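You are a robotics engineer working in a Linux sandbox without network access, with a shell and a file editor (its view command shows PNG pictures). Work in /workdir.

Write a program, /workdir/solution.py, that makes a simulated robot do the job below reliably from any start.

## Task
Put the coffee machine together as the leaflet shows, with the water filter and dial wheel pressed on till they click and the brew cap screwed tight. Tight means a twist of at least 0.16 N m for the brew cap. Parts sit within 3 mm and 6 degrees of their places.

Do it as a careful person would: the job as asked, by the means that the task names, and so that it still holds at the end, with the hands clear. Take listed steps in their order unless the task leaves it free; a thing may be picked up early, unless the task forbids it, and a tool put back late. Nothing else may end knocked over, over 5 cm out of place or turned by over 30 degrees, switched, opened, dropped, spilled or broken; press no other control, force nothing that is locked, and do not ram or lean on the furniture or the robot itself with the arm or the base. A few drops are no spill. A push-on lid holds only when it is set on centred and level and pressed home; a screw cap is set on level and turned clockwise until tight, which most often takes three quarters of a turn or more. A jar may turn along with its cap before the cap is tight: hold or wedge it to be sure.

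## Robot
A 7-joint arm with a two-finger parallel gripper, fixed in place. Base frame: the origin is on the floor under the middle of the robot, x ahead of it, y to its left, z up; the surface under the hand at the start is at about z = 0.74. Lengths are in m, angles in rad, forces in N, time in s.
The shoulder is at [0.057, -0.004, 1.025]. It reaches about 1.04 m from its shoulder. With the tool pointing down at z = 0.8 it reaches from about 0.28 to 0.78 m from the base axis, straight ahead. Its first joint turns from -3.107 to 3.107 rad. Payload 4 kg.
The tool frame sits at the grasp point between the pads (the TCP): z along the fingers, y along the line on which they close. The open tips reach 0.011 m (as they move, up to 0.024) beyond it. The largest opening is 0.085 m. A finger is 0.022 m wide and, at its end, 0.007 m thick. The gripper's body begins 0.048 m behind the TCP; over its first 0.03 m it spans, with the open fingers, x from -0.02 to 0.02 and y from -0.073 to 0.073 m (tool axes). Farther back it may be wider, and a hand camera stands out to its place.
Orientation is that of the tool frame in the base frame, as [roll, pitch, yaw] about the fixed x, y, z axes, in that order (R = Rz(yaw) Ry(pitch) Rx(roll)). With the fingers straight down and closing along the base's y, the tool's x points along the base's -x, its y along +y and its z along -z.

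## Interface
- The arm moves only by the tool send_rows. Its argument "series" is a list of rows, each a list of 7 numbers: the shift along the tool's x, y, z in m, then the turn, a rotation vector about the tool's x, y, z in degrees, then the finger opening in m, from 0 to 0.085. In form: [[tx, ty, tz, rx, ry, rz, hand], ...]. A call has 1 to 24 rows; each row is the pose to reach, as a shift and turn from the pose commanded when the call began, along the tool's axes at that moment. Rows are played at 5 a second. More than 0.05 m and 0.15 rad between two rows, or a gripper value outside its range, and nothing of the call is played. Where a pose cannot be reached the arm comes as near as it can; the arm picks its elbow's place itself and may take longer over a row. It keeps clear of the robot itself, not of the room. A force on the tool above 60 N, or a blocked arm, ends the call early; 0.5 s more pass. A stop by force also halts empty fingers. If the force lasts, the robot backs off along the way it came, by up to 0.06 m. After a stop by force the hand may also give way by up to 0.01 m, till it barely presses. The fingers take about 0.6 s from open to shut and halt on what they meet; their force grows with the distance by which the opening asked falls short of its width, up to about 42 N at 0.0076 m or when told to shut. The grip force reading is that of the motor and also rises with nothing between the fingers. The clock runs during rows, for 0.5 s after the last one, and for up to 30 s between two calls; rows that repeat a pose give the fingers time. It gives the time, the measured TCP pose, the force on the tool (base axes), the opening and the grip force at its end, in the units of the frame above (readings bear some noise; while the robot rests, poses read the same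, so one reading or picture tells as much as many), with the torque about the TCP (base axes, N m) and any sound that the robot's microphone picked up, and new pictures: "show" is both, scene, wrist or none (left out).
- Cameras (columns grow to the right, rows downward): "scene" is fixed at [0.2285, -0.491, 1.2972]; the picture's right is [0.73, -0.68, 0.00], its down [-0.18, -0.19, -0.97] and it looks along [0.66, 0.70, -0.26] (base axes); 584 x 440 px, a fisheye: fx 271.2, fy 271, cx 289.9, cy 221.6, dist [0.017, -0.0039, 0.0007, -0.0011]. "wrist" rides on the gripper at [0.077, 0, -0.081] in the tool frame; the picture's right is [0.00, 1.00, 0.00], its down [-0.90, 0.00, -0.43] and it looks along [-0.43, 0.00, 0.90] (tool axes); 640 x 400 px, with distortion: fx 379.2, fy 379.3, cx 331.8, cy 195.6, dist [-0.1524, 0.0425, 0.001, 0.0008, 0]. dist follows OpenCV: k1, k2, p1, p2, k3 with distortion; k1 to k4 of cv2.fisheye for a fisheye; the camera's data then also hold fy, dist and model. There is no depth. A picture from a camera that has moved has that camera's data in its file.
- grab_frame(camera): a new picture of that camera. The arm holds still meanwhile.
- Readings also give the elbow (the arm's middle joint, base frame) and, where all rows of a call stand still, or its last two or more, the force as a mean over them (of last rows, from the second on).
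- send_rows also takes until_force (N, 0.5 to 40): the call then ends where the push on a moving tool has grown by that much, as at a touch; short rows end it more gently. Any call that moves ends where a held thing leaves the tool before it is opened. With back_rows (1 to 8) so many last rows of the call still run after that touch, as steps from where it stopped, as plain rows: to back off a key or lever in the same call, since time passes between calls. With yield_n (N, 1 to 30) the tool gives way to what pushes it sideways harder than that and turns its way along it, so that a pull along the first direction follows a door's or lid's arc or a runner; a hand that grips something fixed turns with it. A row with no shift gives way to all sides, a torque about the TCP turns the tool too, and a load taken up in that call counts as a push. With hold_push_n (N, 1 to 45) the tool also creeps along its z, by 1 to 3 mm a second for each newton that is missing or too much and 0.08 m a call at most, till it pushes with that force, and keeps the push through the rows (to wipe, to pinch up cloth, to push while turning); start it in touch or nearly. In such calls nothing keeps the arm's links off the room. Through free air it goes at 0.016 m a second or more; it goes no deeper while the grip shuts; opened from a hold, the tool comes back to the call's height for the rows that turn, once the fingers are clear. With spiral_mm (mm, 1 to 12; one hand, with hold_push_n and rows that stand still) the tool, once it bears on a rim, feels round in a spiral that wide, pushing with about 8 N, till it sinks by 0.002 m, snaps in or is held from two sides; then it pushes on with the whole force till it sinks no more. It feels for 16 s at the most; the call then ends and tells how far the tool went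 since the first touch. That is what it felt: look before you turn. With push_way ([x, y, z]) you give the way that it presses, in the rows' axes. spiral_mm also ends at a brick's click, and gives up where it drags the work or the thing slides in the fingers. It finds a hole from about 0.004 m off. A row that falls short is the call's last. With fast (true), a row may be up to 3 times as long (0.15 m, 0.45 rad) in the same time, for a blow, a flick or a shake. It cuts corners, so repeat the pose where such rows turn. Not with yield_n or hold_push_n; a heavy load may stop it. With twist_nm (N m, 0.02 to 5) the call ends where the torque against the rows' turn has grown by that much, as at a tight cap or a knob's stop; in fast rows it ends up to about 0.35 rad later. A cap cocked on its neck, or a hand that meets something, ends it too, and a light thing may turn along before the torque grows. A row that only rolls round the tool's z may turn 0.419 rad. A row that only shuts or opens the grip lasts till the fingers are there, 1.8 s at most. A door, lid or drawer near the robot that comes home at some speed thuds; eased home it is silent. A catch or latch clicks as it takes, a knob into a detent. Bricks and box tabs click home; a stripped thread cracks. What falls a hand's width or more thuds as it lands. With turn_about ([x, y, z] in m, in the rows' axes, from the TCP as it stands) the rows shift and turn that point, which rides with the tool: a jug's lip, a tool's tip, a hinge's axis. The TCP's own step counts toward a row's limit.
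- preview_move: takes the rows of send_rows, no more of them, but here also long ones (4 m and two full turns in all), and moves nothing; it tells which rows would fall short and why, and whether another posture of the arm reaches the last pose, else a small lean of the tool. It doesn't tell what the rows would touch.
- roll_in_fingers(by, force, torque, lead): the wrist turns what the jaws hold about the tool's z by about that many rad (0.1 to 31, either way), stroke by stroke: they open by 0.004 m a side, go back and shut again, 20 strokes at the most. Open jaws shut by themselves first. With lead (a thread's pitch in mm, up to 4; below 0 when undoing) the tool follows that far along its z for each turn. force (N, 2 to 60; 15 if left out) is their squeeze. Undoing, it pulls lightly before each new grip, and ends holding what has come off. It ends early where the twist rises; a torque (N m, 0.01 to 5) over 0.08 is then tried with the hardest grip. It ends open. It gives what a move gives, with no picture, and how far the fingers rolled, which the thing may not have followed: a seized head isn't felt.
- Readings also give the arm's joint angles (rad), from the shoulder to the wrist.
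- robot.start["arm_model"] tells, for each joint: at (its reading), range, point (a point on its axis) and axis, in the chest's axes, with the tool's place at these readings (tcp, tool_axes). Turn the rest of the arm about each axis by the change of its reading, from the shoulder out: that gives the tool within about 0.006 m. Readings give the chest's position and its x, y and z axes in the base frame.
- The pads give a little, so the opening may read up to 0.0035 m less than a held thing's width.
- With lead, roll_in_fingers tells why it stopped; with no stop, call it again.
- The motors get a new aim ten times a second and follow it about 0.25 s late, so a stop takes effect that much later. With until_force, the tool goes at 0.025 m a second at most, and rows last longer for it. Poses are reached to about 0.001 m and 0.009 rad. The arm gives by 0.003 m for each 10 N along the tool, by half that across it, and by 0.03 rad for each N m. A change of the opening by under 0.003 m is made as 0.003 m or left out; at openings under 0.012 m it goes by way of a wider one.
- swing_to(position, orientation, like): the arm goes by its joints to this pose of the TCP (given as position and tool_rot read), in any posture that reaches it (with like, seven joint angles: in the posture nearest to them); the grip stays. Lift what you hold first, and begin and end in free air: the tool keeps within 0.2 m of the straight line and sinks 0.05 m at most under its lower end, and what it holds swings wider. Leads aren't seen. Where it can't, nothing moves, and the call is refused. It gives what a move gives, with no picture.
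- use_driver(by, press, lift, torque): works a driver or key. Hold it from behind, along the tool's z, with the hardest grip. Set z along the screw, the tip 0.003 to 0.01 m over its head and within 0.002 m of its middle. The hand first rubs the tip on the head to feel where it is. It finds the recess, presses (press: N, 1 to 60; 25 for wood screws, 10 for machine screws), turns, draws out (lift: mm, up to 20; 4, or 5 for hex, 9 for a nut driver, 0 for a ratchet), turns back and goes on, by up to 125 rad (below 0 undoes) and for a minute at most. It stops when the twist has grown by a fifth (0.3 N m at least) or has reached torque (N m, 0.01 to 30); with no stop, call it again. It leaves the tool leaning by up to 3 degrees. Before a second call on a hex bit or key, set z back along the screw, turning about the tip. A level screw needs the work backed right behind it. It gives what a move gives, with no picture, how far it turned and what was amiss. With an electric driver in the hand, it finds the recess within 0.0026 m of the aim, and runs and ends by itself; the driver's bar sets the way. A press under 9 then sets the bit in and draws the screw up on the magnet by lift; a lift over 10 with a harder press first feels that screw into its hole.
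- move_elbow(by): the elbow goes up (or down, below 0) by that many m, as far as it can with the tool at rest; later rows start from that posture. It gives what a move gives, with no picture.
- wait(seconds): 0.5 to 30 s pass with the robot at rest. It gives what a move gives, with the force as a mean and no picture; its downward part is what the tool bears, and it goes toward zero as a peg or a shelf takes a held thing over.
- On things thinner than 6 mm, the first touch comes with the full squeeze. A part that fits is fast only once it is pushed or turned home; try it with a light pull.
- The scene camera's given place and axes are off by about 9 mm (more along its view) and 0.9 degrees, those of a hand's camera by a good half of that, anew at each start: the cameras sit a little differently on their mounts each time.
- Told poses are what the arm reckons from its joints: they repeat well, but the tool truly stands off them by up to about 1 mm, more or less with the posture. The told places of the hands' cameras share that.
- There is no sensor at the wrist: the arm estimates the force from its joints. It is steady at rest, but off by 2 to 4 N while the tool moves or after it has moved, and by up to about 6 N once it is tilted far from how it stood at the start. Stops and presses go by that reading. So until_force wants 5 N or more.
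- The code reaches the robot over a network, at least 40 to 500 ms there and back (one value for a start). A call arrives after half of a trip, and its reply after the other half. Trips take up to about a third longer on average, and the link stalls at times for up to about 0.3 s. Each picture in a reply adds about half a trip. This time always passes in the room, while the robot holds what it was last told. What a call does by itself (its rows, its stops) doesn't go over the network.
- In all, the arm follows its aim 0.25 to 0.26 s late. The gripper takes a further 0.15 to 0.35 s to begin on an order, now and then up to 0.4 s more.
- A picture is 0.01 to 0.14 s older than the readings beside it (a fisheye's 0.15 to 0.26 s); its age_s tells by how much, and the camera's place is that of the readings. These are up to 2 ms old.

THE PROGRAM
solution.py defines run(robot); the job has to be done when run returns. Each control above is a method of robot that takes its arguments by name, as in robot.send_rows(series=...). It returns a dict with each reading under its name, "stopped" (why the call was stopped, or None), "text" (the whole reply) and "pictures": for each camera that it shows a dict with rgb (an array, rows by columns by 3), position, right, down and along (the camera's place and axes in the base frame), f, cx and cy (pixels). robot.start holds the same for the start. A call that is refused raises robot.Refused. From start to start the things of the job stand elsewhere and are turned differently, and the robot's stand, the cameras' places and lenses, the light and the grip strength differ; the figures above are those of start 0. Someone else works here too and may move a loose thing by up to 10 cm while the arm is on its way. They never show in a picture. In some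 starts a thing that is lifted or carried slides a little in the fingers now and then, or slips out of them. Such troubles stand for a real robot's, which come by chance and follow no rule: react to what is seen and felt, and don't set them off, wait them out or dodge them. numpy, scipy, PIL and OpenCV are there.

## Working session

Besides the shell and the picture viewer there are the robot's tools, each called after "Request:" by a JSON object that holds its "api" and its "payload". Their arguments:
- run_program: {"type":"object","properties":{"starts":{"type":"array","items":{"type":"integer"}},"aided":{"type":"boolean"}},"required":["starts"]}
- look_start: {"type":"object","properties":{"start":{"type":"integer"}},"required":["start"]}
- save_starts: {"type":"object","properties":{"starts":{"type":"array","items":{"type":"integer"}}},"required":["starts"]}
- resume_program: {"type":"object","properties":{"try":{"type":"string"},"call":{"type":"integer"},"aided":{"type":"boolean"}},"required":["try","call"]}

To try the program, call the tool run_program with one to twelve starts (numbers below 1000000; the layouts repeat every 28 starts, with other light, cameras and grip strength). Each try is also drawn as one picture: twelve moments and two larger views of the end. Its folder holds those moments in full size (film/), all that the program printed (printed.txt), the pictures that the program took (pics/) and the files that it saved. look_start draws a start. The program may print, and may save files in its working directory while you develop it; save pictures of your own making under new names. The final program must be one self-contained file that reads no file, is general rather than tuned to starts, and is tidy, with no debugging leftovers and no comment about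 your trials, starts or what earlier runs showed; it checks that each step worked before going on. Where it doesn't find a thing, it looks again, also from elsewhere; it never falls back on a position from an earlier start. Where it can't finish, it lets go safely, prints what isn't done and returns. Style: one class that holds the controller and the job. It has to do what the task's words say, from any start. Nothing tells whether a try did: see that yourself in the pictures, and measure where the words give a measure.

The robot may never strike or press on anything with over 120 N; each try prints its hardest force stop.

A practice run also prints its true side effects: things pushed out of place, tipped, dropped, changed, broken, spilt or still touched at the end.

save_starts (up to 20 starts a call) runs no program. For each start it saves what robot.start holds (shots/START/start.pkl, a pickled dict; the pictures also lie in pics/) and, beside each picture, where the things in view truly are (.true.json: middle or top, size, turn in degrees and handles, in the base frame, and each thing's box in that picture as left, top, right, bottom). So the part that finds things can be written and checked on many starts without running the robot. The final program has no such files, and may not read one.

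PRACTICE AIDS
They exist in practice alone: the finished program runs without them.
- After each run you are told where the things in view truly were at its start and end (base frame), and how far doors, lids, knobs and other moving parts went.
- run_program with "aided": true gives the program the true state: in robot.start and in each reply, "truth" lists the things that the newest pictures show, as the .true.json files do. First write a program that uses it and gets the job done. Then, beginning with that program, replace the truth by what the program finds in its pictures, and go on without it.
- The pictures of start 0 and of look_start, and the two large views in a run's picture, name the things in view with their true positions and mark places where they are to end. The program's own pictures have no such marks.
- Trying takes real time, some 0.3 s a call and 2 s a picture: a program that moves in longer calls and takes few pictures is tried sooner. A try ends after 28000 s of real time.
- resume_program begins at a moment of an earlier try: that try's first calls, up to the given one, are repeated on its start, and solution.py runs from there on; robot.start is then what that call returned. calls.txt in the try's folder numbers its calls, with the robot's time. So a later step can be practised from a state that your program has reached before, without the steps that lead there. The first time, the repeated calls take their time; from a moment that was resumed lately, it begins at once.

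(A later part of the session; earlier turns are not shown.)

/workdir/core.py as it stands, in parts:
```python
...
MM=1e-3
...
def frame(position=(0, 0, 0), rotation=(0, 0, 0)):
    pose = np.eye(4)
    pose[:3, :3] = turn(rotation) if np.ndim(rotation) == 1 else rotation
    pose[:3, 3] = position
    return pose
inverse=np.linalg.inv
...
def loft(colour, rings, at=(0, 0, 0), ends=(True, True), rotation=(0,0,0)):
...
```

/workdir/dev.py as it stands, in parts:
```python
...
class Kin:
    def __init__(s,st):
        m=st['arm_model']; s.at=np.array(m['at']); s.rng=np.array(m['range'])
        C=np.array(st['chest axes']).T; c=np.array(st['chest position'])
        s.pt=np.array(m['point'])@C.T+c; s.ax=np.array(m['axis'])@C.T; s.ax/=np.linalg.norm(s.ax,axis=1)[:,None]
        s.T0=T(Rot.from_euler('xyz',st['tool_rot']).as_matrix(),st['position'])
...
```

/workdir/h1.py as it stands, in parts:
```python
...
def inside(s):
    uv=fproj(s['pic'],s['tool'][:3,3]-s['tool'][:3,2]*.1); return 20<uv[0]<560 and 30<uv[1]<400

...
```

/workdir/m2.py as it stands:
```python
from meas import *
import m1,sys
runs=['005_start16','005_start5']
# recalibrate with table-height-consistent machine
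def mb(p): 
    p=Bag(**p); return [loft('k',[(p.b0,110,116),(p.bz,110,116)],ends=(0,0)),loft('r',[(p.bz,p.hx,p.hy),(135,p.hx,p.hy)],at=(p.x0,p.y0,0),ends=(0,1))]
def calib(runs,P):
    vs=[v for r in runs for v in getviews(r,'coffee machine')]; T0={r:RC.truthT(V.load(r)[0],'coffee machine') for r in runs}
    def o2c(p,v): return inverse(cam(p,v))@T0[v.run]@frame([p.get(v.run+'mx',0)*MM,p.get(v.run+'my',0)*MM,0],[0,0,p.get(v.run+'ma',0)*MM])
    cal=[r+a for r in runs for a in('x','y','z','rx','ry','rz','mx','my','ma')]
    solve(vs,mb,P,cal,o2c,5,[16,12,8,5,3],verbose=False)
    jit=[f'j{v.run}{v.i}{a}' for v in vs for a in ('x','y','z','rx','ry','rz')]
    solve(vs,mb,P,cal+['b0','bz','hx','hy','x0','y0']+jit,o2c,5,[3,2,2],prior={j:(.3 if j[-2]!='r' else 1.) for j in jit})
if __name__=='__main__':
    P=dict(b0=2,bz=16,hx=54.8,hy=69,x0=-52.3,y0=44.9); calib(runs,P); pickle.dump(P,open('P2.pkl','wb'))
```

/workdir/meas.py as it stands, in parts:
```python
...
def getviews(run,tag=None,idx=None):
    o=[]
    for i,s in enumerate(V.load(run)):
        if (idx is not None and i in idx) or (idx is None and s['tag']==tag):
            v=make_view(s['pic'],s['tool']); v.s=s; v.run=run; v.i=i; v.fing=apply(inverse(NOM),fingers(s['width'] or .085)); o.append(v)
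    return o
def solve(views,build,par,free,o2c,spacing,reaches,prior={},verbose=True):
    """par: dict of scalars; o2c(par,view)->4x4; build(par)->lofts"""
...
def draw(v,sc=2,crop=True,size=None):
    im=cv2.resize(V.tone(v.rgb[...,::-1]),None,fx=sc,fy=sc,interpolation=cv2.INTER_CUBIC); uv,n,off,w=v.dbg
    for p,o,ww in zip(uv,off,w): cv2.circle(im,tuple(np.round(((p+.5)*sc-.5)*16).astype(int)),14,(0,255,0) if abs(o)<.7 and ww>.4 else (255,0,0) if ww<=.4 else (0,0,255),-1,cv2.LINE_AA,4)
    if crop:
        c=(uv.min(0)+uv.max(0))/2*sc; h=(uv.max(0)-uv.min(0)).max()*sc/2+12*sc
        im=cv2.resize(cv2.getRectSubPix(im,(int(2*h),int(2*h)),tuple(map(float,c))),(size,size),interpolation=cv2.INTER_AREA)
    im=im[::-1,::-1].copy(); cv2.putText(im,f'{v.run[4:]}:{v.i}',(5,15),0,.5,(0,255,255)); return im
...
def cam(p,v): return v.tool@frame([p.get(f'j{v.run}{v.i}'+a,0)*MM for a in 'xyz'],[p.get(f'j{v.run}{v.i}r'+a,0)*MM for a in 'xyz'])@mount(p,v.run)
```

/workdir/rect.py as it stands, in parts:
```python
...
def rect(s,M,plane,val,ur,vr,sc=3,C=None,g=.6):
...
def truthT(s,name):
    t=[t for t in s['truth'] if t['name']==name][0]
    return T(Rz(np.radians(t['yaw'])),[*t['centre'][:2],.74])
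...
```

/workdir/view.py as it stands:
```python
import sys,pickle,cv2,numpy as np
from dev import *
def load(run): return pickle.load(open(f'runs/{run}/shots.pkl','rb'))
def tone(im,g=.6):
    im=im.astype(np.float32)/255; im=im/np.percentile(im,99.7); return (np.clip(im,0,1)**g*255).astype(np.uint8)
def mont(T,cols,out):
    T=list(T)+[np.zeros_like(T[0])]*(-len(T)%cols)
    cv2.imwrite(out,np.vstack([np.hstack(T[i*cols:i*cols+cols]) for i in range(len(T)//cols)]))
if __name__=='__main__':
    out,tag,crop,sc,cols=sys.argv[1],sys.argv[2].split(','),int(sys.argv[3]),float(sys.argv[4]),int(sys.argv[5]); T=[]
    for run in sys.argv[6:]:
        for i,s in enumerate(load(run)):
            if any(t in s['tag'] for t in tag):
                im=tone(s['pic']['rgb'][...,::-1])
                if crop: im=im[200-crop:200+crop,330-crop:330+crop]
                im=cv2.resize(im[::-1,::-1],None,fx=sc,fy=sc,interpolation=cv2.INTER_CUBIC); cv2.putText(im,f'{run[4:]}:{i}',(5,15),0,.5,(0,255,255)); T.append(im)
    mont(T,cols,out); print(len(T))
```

View /workdir/a.png

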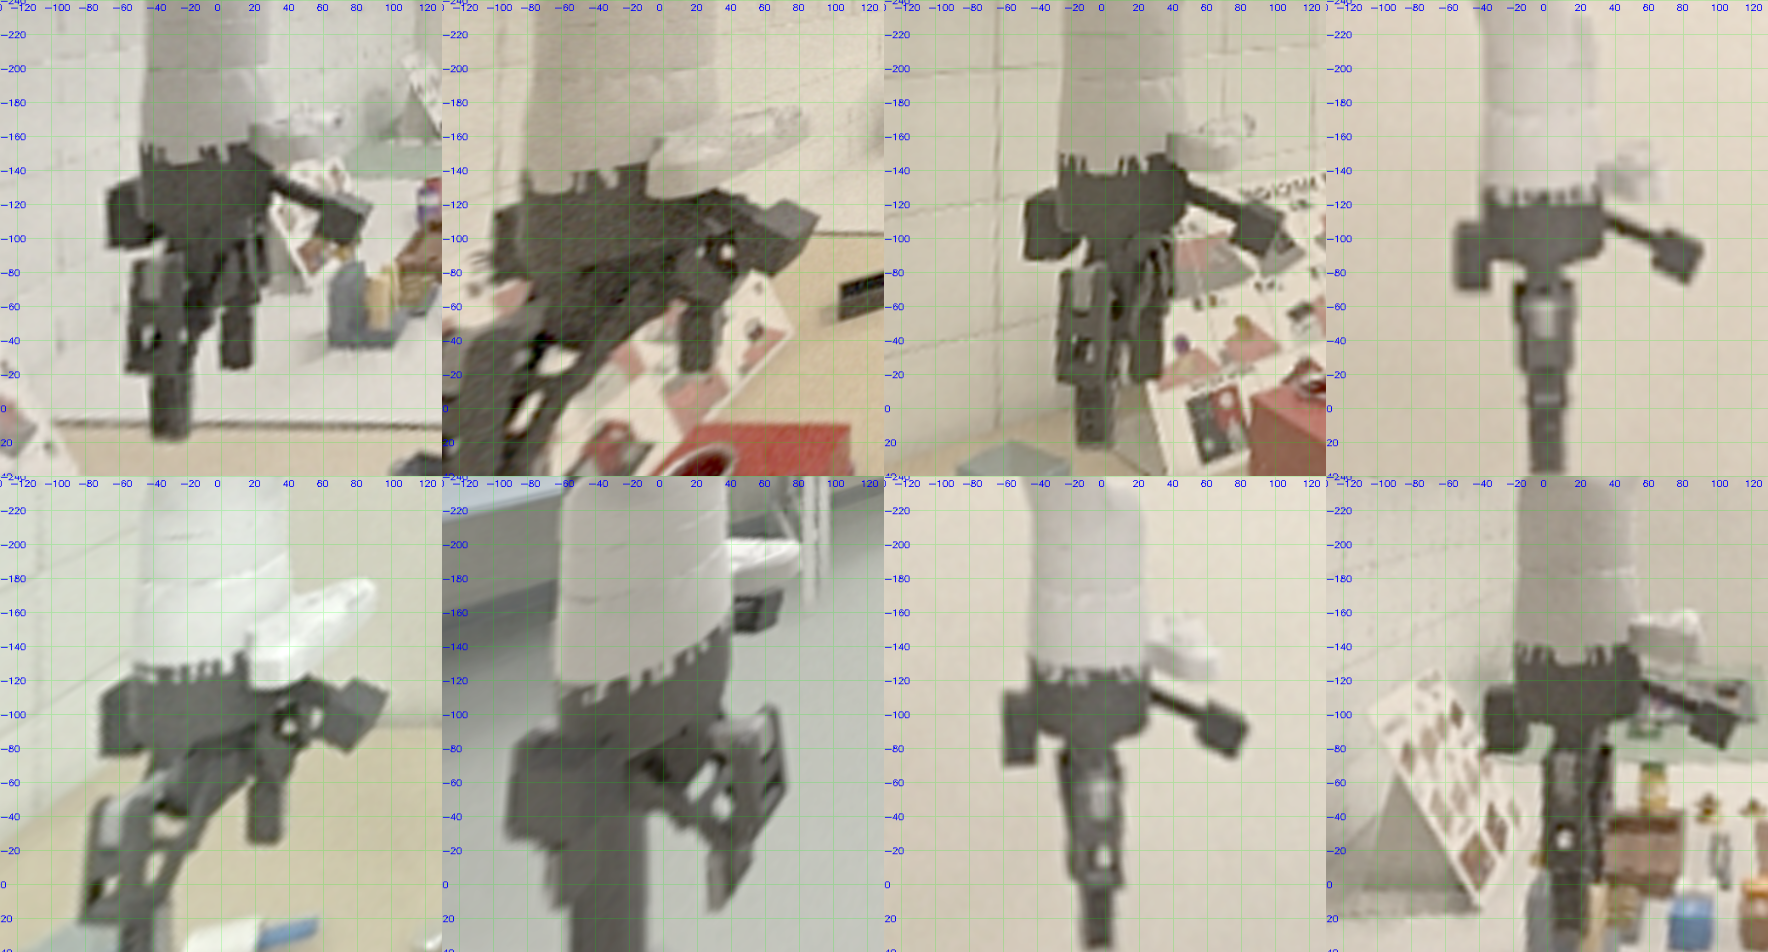

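View /workdir/b.png

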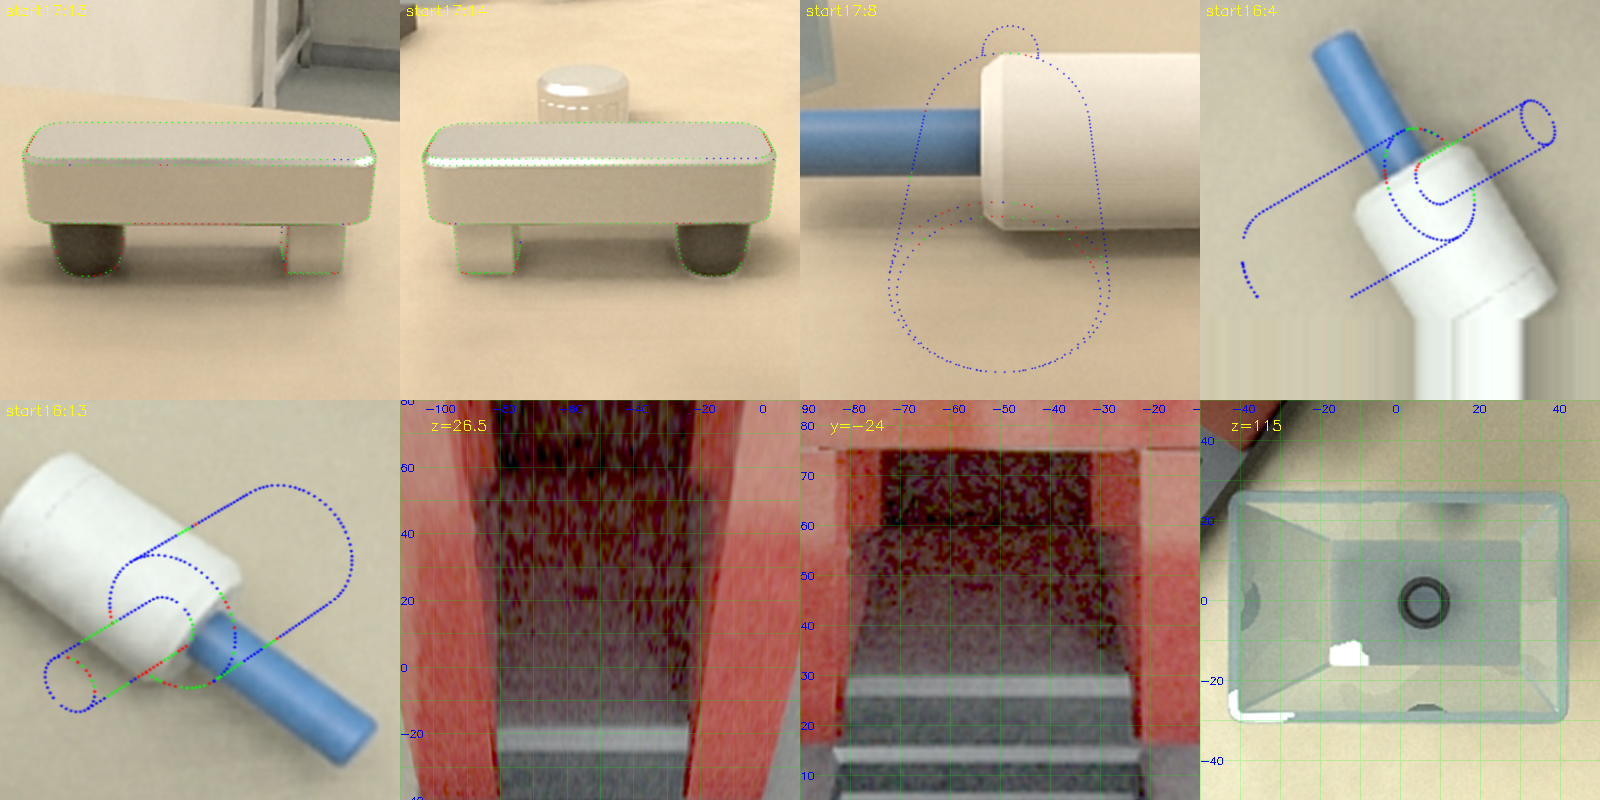

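```bash
cd /workdir; cat > m5.py <<'E'
from meas import *
import m2,m3
r='006_start17'; C=pickle.load(open('P2.pkl','rb')); ims=[]
Y=(0,np.pi/2,0)
P,f=dict(r=18,z0=-49.5,z1=2,z2=5,r2=15,sr=7,z3=49.5,c=1.5),lambda p:[loft('',[(p.z0,p.r-p.c),(p.z0+p.c,p.r),(p.z1,p.r),(p.z2,p.r2)],at=(0,0,18),rotation=Y),loft('',[(p.z2,p.sr),(p.z3,p.sr)],at=(0,0,18),rotation=Y)]
name='water filter'; vs=getviews(r,name)+getviews('005_start16',idx=[13,4])+getviews('005_start5',idx=[32,49]); dims=list(P); P={**C,**P}; dims.remove('z3')
T0={v.run:RC.truthT(v.s,name) for v in vs}
def o2c(p,v): return inverse(cam(p,v))@T0[v.run]@frame([p.get(v.run+'ox',0)*MM,p.get(v.run+'oy',0)*MM,0],[0,0,p.get(v.run+'oa',0)*MM])
ps=[r+a for r in T0 for a in ('ox','oy','oa')]; jit=[f'j{v.run}{v.i}{a}' for v in vs for a in 'xyz']
solve(vs,m3.B(f),P,dims+ps+jit,o2c,1.5,[7,5,4,3,3,2,2],prior={j:.3 for j in jit})
ims+=[draw(v,4,True,400) for v in (vs[0],vs[1],vs[3])]
# machine details
def build(p):
    p=Bag(**p); X=(np.pi/2,0,0)
    return [loft('k',[(p.b0,110,116),(16,110,116)],ends=(0,0)),loft('r',[(16,54.8,69),(135,54.8,69)],at=(-52.3,44.9,0),ends=(0,1))]
def det(p):
    p=Bag(**p); X=(np.pi/2,0,0)
    return [loft('r',[(0,p.ow+p.oc,p.oh+p.oc),(-p.od,p.ow,p.oh)],at=(p.ox,-24.1,p.oz),ends=(0,0),rotation=X),
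     loft('k',[(16,p.dr),(p.dz,p.dr)],at=(p.dx,p.dy,0),ends=(0,1)), loft('m',[(p.dz,p.pr),(p.pz-p.pc,p.pr),(p.pz,p.pr-p.pc)],at=(p.dx,p.dy,0),ends=(0,1))]
S=V.load('005_start16')
for i,pl,val,u,w in ((6,'y',-22,(-90,-10),(5,85)),(7,'y',-22,(-90,-10),(5,85)),(8,'y',-22,(-90,-10),(5,85)),(6,'y',-56.3,(48,78),(20,50)),(9,'z',42,(48,78),(-71,-41)),(7,'z',42,(48,78),(-71,-41)),(10,'z',42,(48,78),(-71,-41)),(12,'z',135,(-67,-37),(-21,9)),(13,'z',135,(-67,-37),(-21,9)),(13,'x',-29.7,(30,110),(80,160)),(13,'z',105,(-92,-12),(30,110)),(10,'x',15.8,(50,80),(-5,25)),(6,'z',28.3,(-92,-12),(0,80))):
    v=getviews('005_start16',idx=[i])[0]; M=RC.truthT(S[6],'coffee machine')@frame([.00049,-.00036,0],[0,0,.00167])
    ims.append(RC.rect(S[i],M,pl,val,u,w,400/(u[1]-u[0]),cam(C,v),.5)[:400,:400])
V.mont(ims,4,'b.png')
E
python3 m5.py | sed 's/00._start/s/g' | cut -c1-1200
```

```text
med resid 0.152 n=1141
r=18.03(0.05), z0=-48.76(0.20), z1=5.02(0.17), z2=5.14(0.45), r2=16.08(11.37), sr=6.83(0.05), c=0.30(0.10), s17ox=-1.12(0.34), s17oy=0.41(0.42), s17oa=9.84(2.82), s16ox=0.29(0.27), s16oy=-0.13(0.30), s16oa=-2.21(3.33), s5ox=-0.45(0.37), s5oy=-0.18(0.25), s5oa=2.23(1.87)
```

View /workdir/b.png

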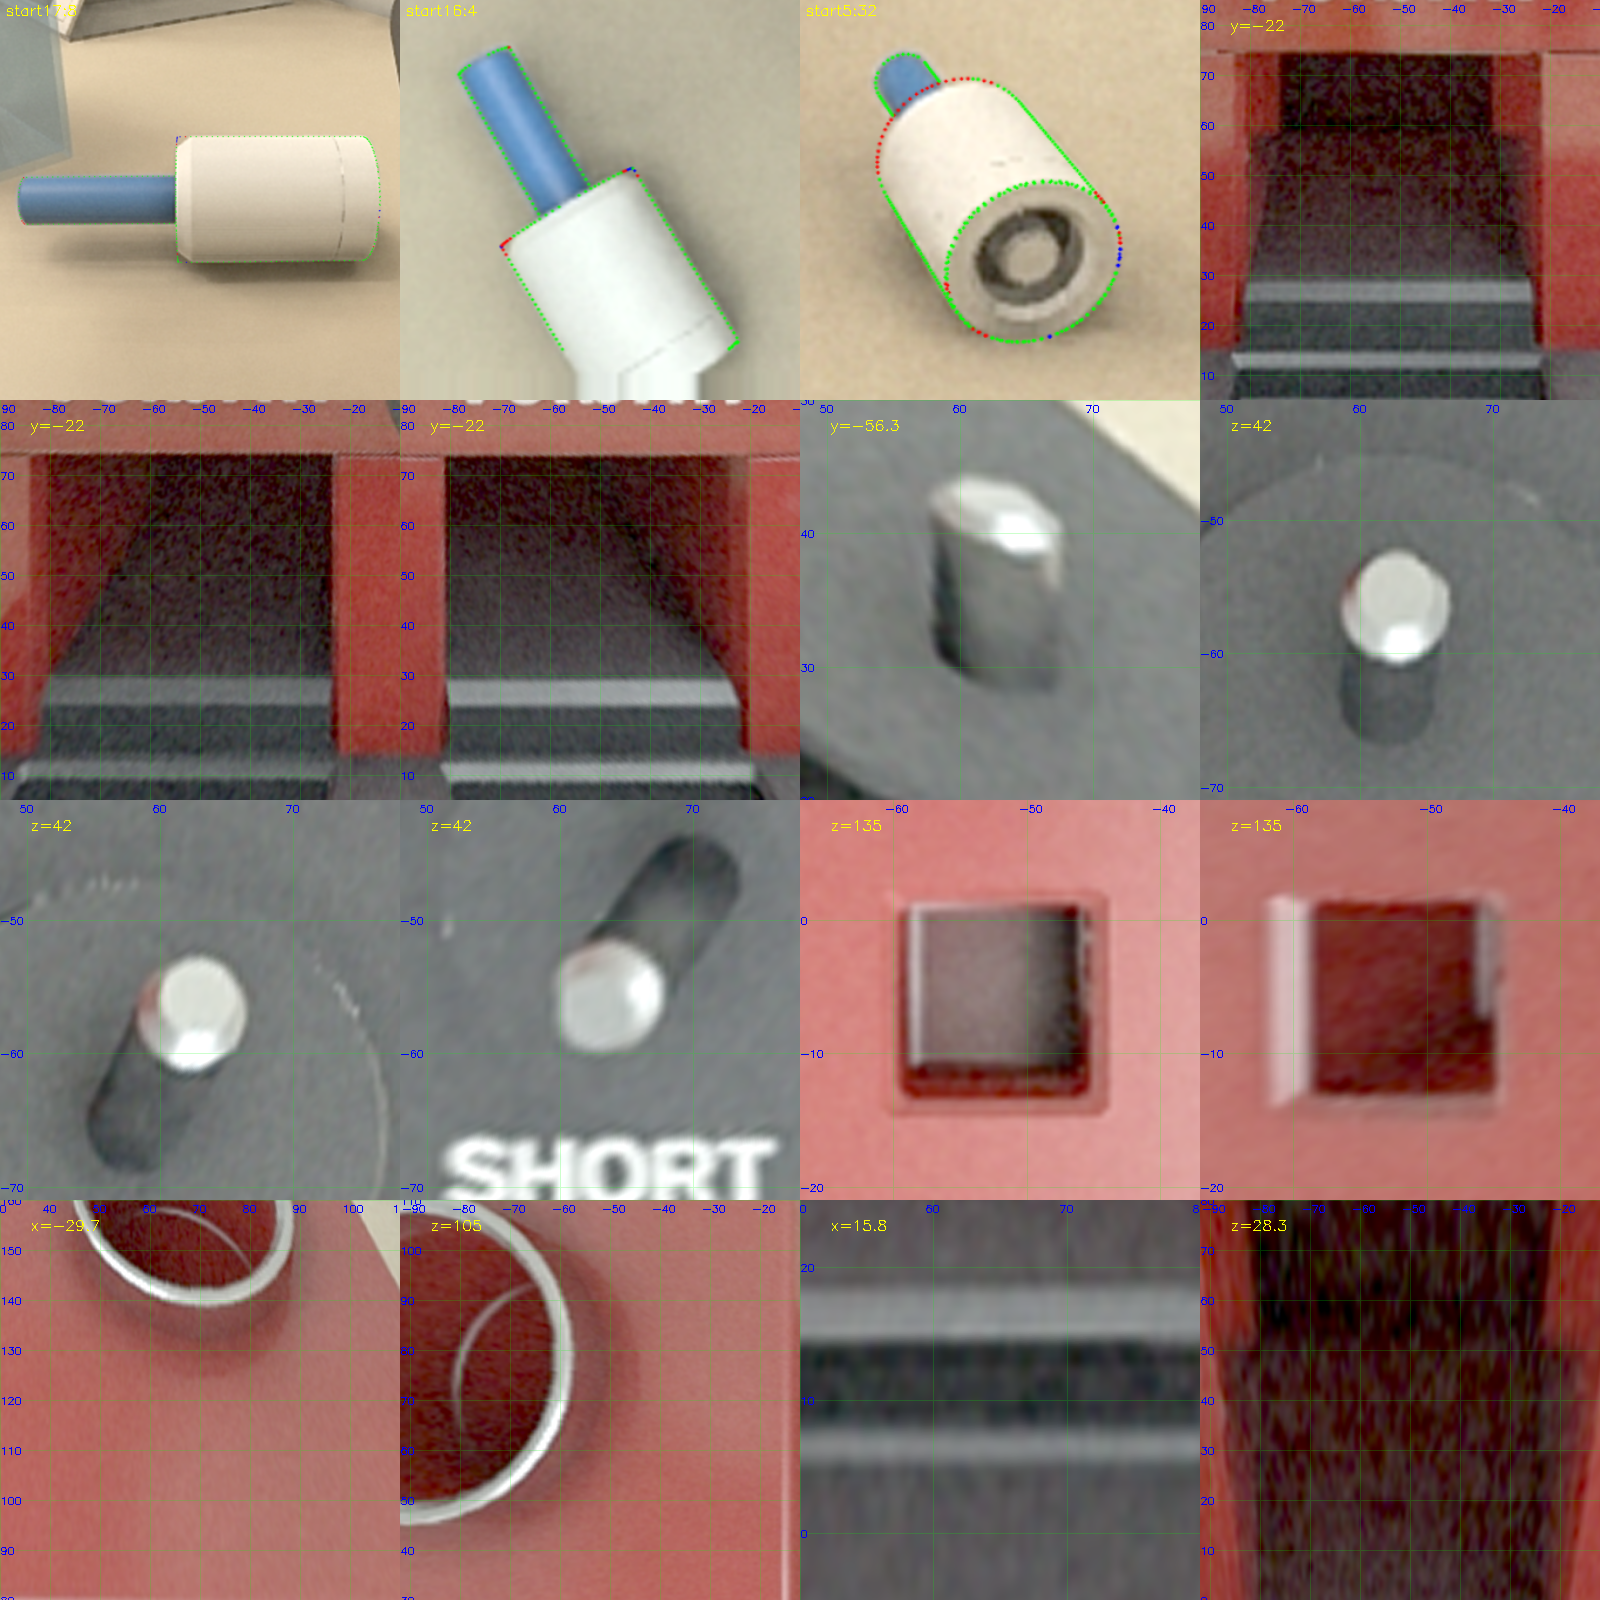

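```bash
mkdir -p /workdir/src; cd /workdir/src; cat > 00_head.py <<'E'
"""Puts the coffee machine together in the order of its leaflet.

Every thing has a small solid model. The wrist camera finds the things by fitting the models'
edges to its pictures, and its own mount is calibrated on the machine. A planner picks grasps
that the arm can reach both where a part lies and at its seat, with a regrasp on the table if
need be. Each part is measured in the hand, seated under a force guard and then checked.

Model sizes are in millimetres, all else is in metres and radians. A pose is a 4 x 4 matrix.
"""
from itertools import product
from types import SimpleNamespace as Bag

import cv2
import numpy as np
from scipy.spatial.transform import Rotation

MM = 1e-3
DEG = np.pi / 180
TABLE = 0.74
OPEN = 0.085
UP = np.array([0.0, 0.0, 1.0])
inverse = np.linalg.inv
norm = np.linalg.norm


# ---------------------------------------------------------------- poses

def frame(position=(0, 0, 0), rotation=(0, 0, 0)):
    """A pose from a position and a rotation vector or matrix."""
    rotation = np.asarray(rotation, float)
    pose = np.eye(4)
    pose[:3, :3] = cv2.Rodrigues(rotation)[0] if rotation.ndim == 1 else rotation
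    pose[:3, 3] = position
    return pose


def spin(angle):
    return frame(rotation=UP * angle)


def shifted(pose, by):
    moved = pose.copy()
    moved[..., :3, 3] += by
    return moved


def apply(pose, points):
    return points @ pose[:3, :3].T + pose[:3, 3]


def unit(vectors):
    return vectors / (norm(vectors, axis=-1, keepdims=True) + 1e-12)


def rotation_of(pose):
    return Rotation.from_matrix(pose[:3, :3]).as_rotvec()


def between(start, end, share):
    step = inverse(start) @ end
    return start @ frame(step[:3, 3] * share, rotation_of(step) * share)


def line(start, end, step=0.02):
    """Poses along the straight way from start (left out) to end."""
    way = inverse(start) @ end
    count = int(max(norm(way[:3, 3]), 0.15 * norm(rotation_of(way))) / step) + 1
    return [between(start, end, (k + 1) / count) for k in range(count)]


def pointing_down(heading, lean=0.0):
    """Fingers down and the camera's side toward the heading; the wrist leans to that side."""
    return spin(heading) @ frame(rotation=(np.pi, 0, 0)) @ frame(rotation=(0, -lean, 0))


E
cat > 10_models.py <<'E'
# ---------------------------------------------------------------- models

def outline(z, half_x, half_y=None, radius=0.0):
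    """The corners of a level rounded rectangle, or of a circle if there is no half_y."""
    if half_y is None:
        angles = np.arange(32) * np.pi / 16
        return np.column_stack([half_x * np.cos(angles), half_x * np.sin(angles), np.full(32, z)])
    arc = np.linspace(0, np.pi / 2, 5) if radius else np.array([np.pi / 4])
    return np.array([(sx * (half_x - radius) + radius * np.cos(a), sy * (half_y - radius) + radius * np.sin(a), z)
                     for k, (sx, sy) in enumerate(((1, 1), (-1, 1), (-1, -1), (1, -1))) for a in arc + k * np.pi / 2])


def loft(colour, rings, at=(0, 0, 0), turn=(0, 0, 0), ends=(True, True), wall=0):
    """A skin over outlines, up the outside of a body and down its inside. No colour: only a mark."""
    place = frame(np.array(at) * MM, turn)
    local = np.array([outline(*ring) for ring in rings]) * MM
    v = apply(place, local)
    w = np.roll(v, -1, 1)
    side = unit(np.cross(w[1:] - v[:-1], v[1:] - w[:-1]))
    axis = np.broadcast_to(place[:3, 2], v[:1].shape)
    bands = np.concatenate([axis if rings[-1][0] < rings[0][0] else -axis, side, axis])
    edges = [np.stack([v, w, bands[:-1], bands[1:]], -2), np.stack([v[:-1], v[1:], side, np.roll(side, 1, 1)], -2)]
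    faces = [np.stack([v[:-1], w[:-1], w[1:]], -2), np.stack([v[:-1], w[1:], v[1:]], -2)]
    for closed, a, b in zip(ends, (w[0], v[-1]), (v[0], w[-1])):
        if closed:
            faces.append(np.stack([a, b, np.broadcast_to(a.mean(0), a.shape)], -2))
    low, high = local.min((0, 1)), local.max((0, 1))
    radius = high[0] if len(rings[0]) == 2 else sum(rings[0][3:]) * MM
    solid = Bag(pose=place @ frame((low + high) / 2), half=(high - low) / 2, radius=radius, wall=wall * MM)
    return Bag(colour=colour, solid=solid, edges=np.concatenate([e.reshape(-1, 4, 3) for e in edges]),
               faces=np.concatenate([f.reshape(-1, 3, 3) for f in faces]))


def model(lofts, spacing=2.0):
    """Points on the edges (with the normals on both sides), faces, coloured spots and solids."""
    edges = np.concatenate([piece.edges for piece in lofts])
    counts = np.diff(np.round(np.cumsum(norm(edges[:, 1] - edges[:, 0], axis=1)) / (spacing * MM)), prepend=0)
    share = np.concatenate([(np.arange(n) + 0.5) / n for n in counts if n])[:, None]
    a, b, left, right = np.repeat(edges, counts.astype(int), 0).transpose(1, 0, 2)
    dice = np.random.default_rng(0)
    spots = []
    for piece in lofts:
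        if piece.colour:
            area = norm(np.cross(piece.faces[:, 1] - piece.faces[:, 0], piece.faces[:, 2] - piece.faces[:, 0]), axis=1)
            chosen = piece.faces[dice.choice(len(area), int(area.sum() / (5 * spacing * MM) ** 2) + 25, p=area / area.sum())]
            spots.append((piece.colour, (chosen * dice.dirichlet((1, 1, 1), len(chosen))[..., None]).sum(1)))
    points = a + share * (b - a)
    return Bag(points=points, along=unit(b - a), left=left, right=right, crease=(left * right).sum(1) < 0.85,
               faces=np.concatenate([piece.faces for piece in lofts]), spots=spots,
               solids=[piece.solid for piece in lofts if piece.colour],
               skin=np.concatenate([points[::6]] + [s[::2] for _, s in spots]))


def distance(solid, pose, points):
    """How far the points lie outside a solid of a thing at this pose."""
    p = np.abs(apply(inverse(pose @ solid.pose), points))
    x, y = p[:, 0] - solid.half[0] + solid.radius, p[:, 1] - solid.half[1] + solid.radius
    across = np.hypot(np.maximum(x, 0), np.maximum(y, 0)) + np.minimum(np.maximum(x, y), 0) - solid.radius
    if solid.wall:
        across = np.maximum(across, -across - solid.wall)
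    upright = p[:, 2] - solid.half[2]
    return np.hypot(np.maximum(across, 0), np.maximum(upright, 0)) + np.minimum(np.maximum(across, upright), 0)


def fingertip(opening):
    """How far the tips reach beyond the TCP: the fingers swing on 57 mm links."""
    return 0.057 * np.sqrt(1 - (opening / 0.114 - 0.094) ** 2) - 0.0321


def finger_profile(opening):
    """Sections of a finger from its tip backward: z, half width, inner y and outer y."""
    tip, gap = fingertip(opening) / MM, opening / MM / 2
    return [(tip, 11, gap, gap + 7), (tip - 22, 11, gap, gap + 13), (tip - 36, 11, gap, gap + 23),
            (tip - 39, 19, gap + 2, gap + 26), (-48, 20, 0, max(gap + 31, 58)), (-78, 20, 0, 70)]


def finger_faces(opening):
    """A cover for what the fingers hide in a picture, in tool axes."""
    sections = finger_profile(opening)[:5]
    corners = np.array([[(x * (half + 1.5), y, z + 1) for x, y in ((1, inner - 1), (1, outer + 2), (-1, outer + 2), (-1, inner - 1))]
                        for z, half, inner, outer in sections]) * MM
    after = np.roll(corners, -1, 1)
    faces = np.concatenate([np.stack(t, -2).reshape(-1, 3, 3) for t in
                            ((corners[:-1], after[:-1], after[1:]), (corners[:-1], after[1:], corners[1:]))])
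    return np.concatenate([faces, faces * (1, -1, 1)])


def hand_points(opening):
    """Points on the fingers, the gripper's body, what is mounted on it and the wrist, in tool axes."""
    sections = np.array(finger_profile(opening))
    points = [(x * half, side * y, z) for a, b in zip(sections, sections[1:])
              for z, half, inner, outer in np.linspace(a, b, int((a[0] - b[0]) / 8) + 2)[:-1]
              for x, y, side in product((-1, 0, 1), np.linspace(inner, outer, int((outer - inner) / 16) + 2), (-1, 1))]
    for box in (((-58, -38), (-22, 0, 22), (-118, -97, -76)), ((58, 76, 95), (-22, 0, 22), (-112, -92, -72)),
                ((52, 72), (-46, -15, 15, 46), (-165, -130))):
        points += product(*box)
    points += [(r * np.cos(a), r * np.sin(a), z) for a in np.arange(10) * np.pi / 5
               for z, r in zip(range(-85, -370, -28), np.linspace(38, 50, 11))]
    return np.array(points) * MM


MACHINE_BODY = [loft("black", [(3.1, 110, 116), (16, 110, 116)], ends=(False, False)),
                loft("red", [(16, 54.8, 69), (135, 54.8, 69)], at=(-52.3, 44.9, 0), ends=(False, True))]
MACHINE_HULL = model(MACHINE_BODY, 5)
MACHINE = model(MACHINE_BODY + [
    loft("black", [(16, 21), (30, 21)], at=(62.9, -56.3, 0), ends=(False, True)),
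    loft("steel", [(30, 4), (41, 4), (42, 3)], at=(62.9, -56.3, 0), ends=(False, True)),
    loft("steel", [(135, 26), (142.6, 26), (142.6, 22.6), (135.2, 22.6)], at=(-52.4, 70.1, 0), ends=(False, False)),
    loft(None, [(135.2, 7.3, 7.3), (135.1, 7.3, 7.3)], at=(-52.3, -5.9, 0), ends=(False, False)),
    loft(None, [(14.6, 29.7, 40.8), (8, 29.7, 40.8)], at=(-52.4, -67.4, 0), ends=(False, False)),
    loft(None, [(14.6, 43.2, 29.7), (8, 43.2, 29.7)], at=(59, 72, 0), ends=(False, False)),
    loft(None, [(0.2, 29.8, 24.6), (0.1, 29.8, 24.6)], at=(-52.4, -24.1, 51.1), turn=(np.pi / 2, 0, 0), ends=(False, False)),
], 3.5)


E
cat > 20_parts.py <<'E'
def part(name, lofts, seat, turns, grips, **more):
    """A loose part, upright on its own origin.

    seat: its place in the machine's axes. turns: in how many headings it fits there (0: in any).
    grips: (middle, closing axis, width, cost); "round" stands for any level axis.
    """
    shape = model(lofts)
    return Bag(name=name, shape=shape, seat=frame(np.array(seat) * MM), turns=turns, grips=grips, **more)


PARTS = [
    part("capsule bin",
         [loft("grey", [(0, 28.1, 37.9, 5), (44.4, 28.1, 37.9, 5), (44.4, 25.2, 35, 1), (3, 25.2, 35, 1)], at=(0, 5.6, 0), wall=3),
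          loft("steel", [(30, 13.2, 5.7, 2), (39.5, 13.2, 5.7, 2)], at=(0, -37.9, 0))],
         seat=(-52.4, 8.3, 30), turns=1, grips=[]),
    part("drip cup",
         [loft("black", [(0, 29.1, 40.1, 4), (31.4, 29.1, 40.1, 4), (31.4, 26.2, 37.2, 1), (3, 26.2, 37.2, 1)], wall=3)],
         seat=(-52.4, -67.4, 8), turns=2, grips=[]),
    part("drip grid",
         [loft("steel", [(6, 28.8, 39.8, 4), (14, 28.8, 39.8, 4)]), loft("black", [(0, 25, 36, 1), (6, 25, 36, 1)])]
         + [loft(None, [(14.1, 19, 1.4), (14, 19, 1.4)], at=(0, 8 * k - 28, 0), ends=(False, False)) for k in range(8)],
         seat=(-52.4, -67.4, 34), turns=2, grips=[]),
    part("dial wheel",
         [loft("steel", [(0, 16.1), (16.8, 16.1), (19, 14.1)])],
         seat=(62.9, -56.3, 30), turns=0, grips=[]),
    part("water tank",
         [loft("clear", [(0, 42.6, 29, 3.6), (114.8, 42.6, 29, 3.6), (114.8, 40, 26.4, 1), (114, 40, 26.4, 1)], ends=(False, False), wall=3)],
         seat=(59, 72, 8), turns=2, grips=[]),
    part("water filter",
         [loft("white", [(0, 17.5), (0.5, 18), (50, 18), (54, 15)]), loft("blue", [(54, 6.9), (98.6, 6.9)])],
         seat=(59, 72, 11), turns=0, grips=[]),
    part("tank lid",
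         [loft("black", [(6.3, 42.6, 29.1, 4.3), (10, 42.6, 29.1, 4.3)]), loft("black", [(0, 39.6, 26.1, 1), (6.3, 39.6, 26.1, 1)]),
          loft("black", [(10, 20.1, 7.1, 4.5), (23.1, 20.1, 7.1, 4.5), (25.2, 18, 5, 2.4)])],
         seat=(59, 72, 117), turns=2, grips=[]),
    part("brew chamber",
         [loft("gold", [(0, 21.1), (0.9, 22), (48, 22), (48, 18.2), (46.5, 16.6), (30, 16.6)])],
         seat=(-52.4, 70.1, 105), turns=0, grips=[]),
    part("coffee capsule",
         [loft("purple", [(0, 15.1), (0.9, 16), (21.2, 16), (27.1, 13.6), (30, 6)])],
         seat=(-52.4, 70.1, 135), turns=0, grips=[]),
    part("brew cap",
         [loft("black", [(0, 29), (44, 29)]), loft("steel", [(44, 30.1), (45, 30.1), (50.2, 26), (52, 10)])],
         seat=(-52.4, 70.1, 135), turns=0, grips=[]),
    part("coffee spout",
         [loft("steel", [(17, 12.1, 39.2, 6.4), (31, 12.1, 39.2, 6.4), (32, 11.1, 38.2, 5.4)]),
          loft("steel", [(0, 6, 6), (0.7, 6.7, 6.7), (17, 6.7, 6.7)], at=(0, 27.1, 0)),
          loft("black", [(0, 7.4), (8, 8.8), (17, 8.8)], at=(0, -27.2, 0))],
         seat=(-52.3, -33, 118), turns=1, grips=[]),
]


E
cat > 40_arm.py <<'E'
# ---------------------------------------------------------------- the arm

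SWIVELS = np.array([0, -20, 20, -40, 40]) * DEG


def about_z(angles):
    c, s, zero = np.cos(angles), np.sin(angles), np.zeros_like(angles)
    return np.stack([c, -s, zero, s, c, zero, zero, zero, zero + 1], -1).reshape(*angles.shape, 3, 3)


def about_y(angles):
    return about_z(angles)[..., [1, 2, 0], :][..., [1, 2, 0]]


def arm_from(start):
    told = start["arm_model"]
    points = np.array(told["point"] + [told["tcp"]])
    upper, fore, hand = norm(np.diff(points[[1, 3, 5, 7]], axis=0), axis=1)
    limits = np.array(told["range"])
    limits[3, 0] = 0.27
    return Bag(shoulder=np.array(start["chest position"]) + (*points[0, :2], points[1, 2]),
               upper=upper, fore=fore, hand=hand, limits=limits)


def tool_at(arm, q):
    """The tool's pose at these joint angles, to about a centimetre."""
    pose = frame(arm.shoulder)
    for roll, bend, length in ((q[0], q[1], arm.upper), (-q[2], q[3], arm.fore), (-q[4], q[5], arm.hand)):
        pose = pose @ spin(roll) @ frame(rotation=(0, bend, 0)) @ frame(UP * length)
    return pose @ spin(np.pi - q[6])


def postures(arm, poses):
    """Joint angles for each pose and each swivel of the elbow: [..., swivel, joint]."""
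    rotation = poses[..., None, :3, :3]
    wrist = poses[..., None, :3, 3] - arm.hand * rotation[..., 2] - arm.shoulder
    reach = norm(wrist, axis=-1, keepdims=True)
    out = wrist / reach
    above = unit(UP - out * out[..., 2:])
    aside = above * np.cos(SWIVELS)[:, None] + np.cross(out, above) * np.sin(SWIVELS)[:, None]
    rise = np.arccos(np.clip((arm.upper ** 2 + reach ** 2 - arm.fore ** 2) / (2 * arm.upper * reach), -1, 1))
    upper = out * np.cos(rise) + aside * np.sin(rise)
    ahead = np.where((upper[..., :2] * out[..., :2]).sum(-1) < 0, -1.0, 1.0)
    q1 = np.arctan2(ahead * upper[..., 1], ahead * upper[..., 0])
    q2 = ahead * np.arccos(np.clip(upper[..., 2], -1, 1))
    axes = about_z(q1) @ about_y(q2)
    fore = (unit(wrist - arm.upper * upper)[..., None, :] @ axes)[..., 0, :]
    q3 = -np.arctan2(fore[..., 1], fore[..., 0])
    q4 = np.arccos(np.clip(fore[..., 2], -1, 1))
    rest = (axes @ about_z(-q3) @ about_y(q4)).swapaxes(-1, -2) @ rotation * (-1, -1, 1)
    q5 = -np.arctan2(rest[..., 1, 2], rest[..., 0, 2])
    q6 = np.arccos(np.clip(rest[..., 2, 2], -1, 1))
    q7 = -np.arctan2(rest[..., 2, 1], -rest[..., 2, 0])
    return np.stack([q1, q2, q3, q4, q5, q6, q7], -1)


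def strain(arm, paths):
    """How awkward each path [..., pose] is at each swivel; infinite where the arm cannot follow it."""
    q = postures(arm, paths)
    room = np.minimum(q - arm.limits[:, 0], arm.limits[:, 1] - q)
    room[..., 5] = np.minimum(room[..., 5], q[..., 5])
    cost = (np.maximum(0, 1 - room / 0.4) ** 2).sum(-1).max(-2) + 0.6 * np.abs(SWIVELS)
    jump = np.abs(np.diff(q, axis=-3, prepend=q[..., :1, :, :])).max((-1, -3))
    return np.where((room.min((-1, -3)) < 0.06) | (jump > 2), np.inf, cost)


def within_reach(arm, pose):
    """The pose, drawn level toward the shoulder or away from it as far as the arm needs."""
    wrist = pose[:3, 3] - arm.hand * pose[:3, 2] - arm.shoulder
    spans = np.sqrt(np.maximum(np.array([0.28, 0.715]) ** 2 - wrist[2] ** 2, 0.01))
    level = norm(wrist[:2])
    return shifted(pose, (*wrist[:2] * (np.clip(level, *spans) / level - 1), 0))


E
cat > ../build.py <<'E'
import glob
open('/workdir/sol.py','w').write(''.join(open(f).read() for f in sorted(glob.glob('/workdir/src/[0-9]*.py'))).rstrip()+'\n')
E
cd ..; python3 build.py; python3 - <<'E'
import time; t=time.time()
from sol import *
print(time.time()-t)
import pickle,dev
for s in (0,1,4):
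    st=pickle.load(open(f'shots/{s}/start.pkl','rb')); A=arm_from(st); K=dev.Kin(st); print(A.shoulder,A.upper,A.fore,A.hand)
    print(np.abs(tool_at(A,st['joint angles'])-K.T0).max())
for h,l,p in ((0,0,(.5,.1,.8)),(3.1,.3,(.4,-.3,.8)),(1,.4,(.6,.3,.9))):
    M=shifted(pointing_down(h,l),p); q=postures(A,M); print(q.round(2),[np.abs(K.fk(x)[0]-M).max().round(3) for x in q],strain(A,M[None]))
print([(w,round(fingertip(w)*1000,1)) for w in (.085,.07,.058,.044,.032,.014,0)],len(hand_points(.05)),len(MACHINE.points),len(MACHINE.faces),[(len(p.shape.points),len(p.shape.faces),len(p.shape.skin)) for p in PARTS])
E
```

```text
0.6725921630859375
[ 6.0100e-02 -1.0000e-04  1.0247e+00] 0.4208180248040714 0.3144499324216814 0.3095006623579342
0.01324166634063939
[ 6.0000e-02 -1.0000e-04  1.0248e+00] 0.4208070103978782 0.3143970419708175 0.30950027463638863
0.0068302801784081435
[6.0000e-02 1.0000e-04 1.0248e+00] 0.42080785401415693 0.3144242357071096 0.3095001453957655
0.001365555480930869
[[ 0.22  0.66  0.    1.82  0.    0.66 -0.22]
 [ 0.57  0.72  0.53  1.82 -0.52  0.74  0.24]
 [-0.13  0.72 -0.53  1.82  0.52  0.74 -0.69]
 [ 0.81  0.88  0.96  1.82 -0.89  0.95  0.56]
 [-0.36  0.88 -0.96  1.82  0.89  0.95 -1.  ]] [np.float64(0.002), np.float64(0.005), np.float64(0.005), np.float64(0.008), np.float64(0.008)] [0.         0.20943951 0.20943951 0.41887902 0.41887902]
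[[-0.87  0.6   0.    2.05 -0.66  0.36 -1.7 ]
 [-0.47  0.67  0.57  2.05 -1.16  0.63 -1.27]
 [-1.27  0.67 -0.57  2.05  0.43  0.32 -2.73]
 [-0.22  0.85  1.    2.05 -1.37  0.95 -1.13]
 [-1.53  0.85 -1.    2.05  1.07  0.55  2.97]] [np.float64(0.001), np.float64(0.005), np.float64(0.005), np.float64(0.008), np.float64(0.008)] [0.00902345 0.20943951 0.28983083 0.41887902 1.03362459]
[[ 0.59  1.35  3.06  0.   -2.87  2.15  0.49]
 [ 0.59  1.35  3.06  0.   -2.87  2.15  0.49]
 [ 0.59  1.35  3.06  0.   -2.87  2.15  0.49]
 [ 0.59  1.35  3.06  0.   -2.87  2.15  0.49]
 [ 0.59  1.35  3.06  0.   -2.87  2.15  0.49]] [np.float64(0.024), np.float64(0.024), np.float64(0.024), np.float64(0.024), np.float64(0.024)] [inf inf inf inf inf]
[(0.085, np.float64(11.1)), (0.07, np.float64(16.6)), (0.058, np.float64(19.8)), (0.044, np.float64(22.4)), (0.032, np.float64(23.9)), (0.014, np.float64(24.9)), (0, np.float64(24.6))] 483 2130 500 [(1547, 240, 593), (1148, 160, 454), (1304, 224, 442), (462, 192, 124), (1726, 120, 631), (1855, 384, 436), (946, 280, 430), (1499, 384, 376), (786, 320, 184), (1567, 384, 483), (907, 336, 281)]
```

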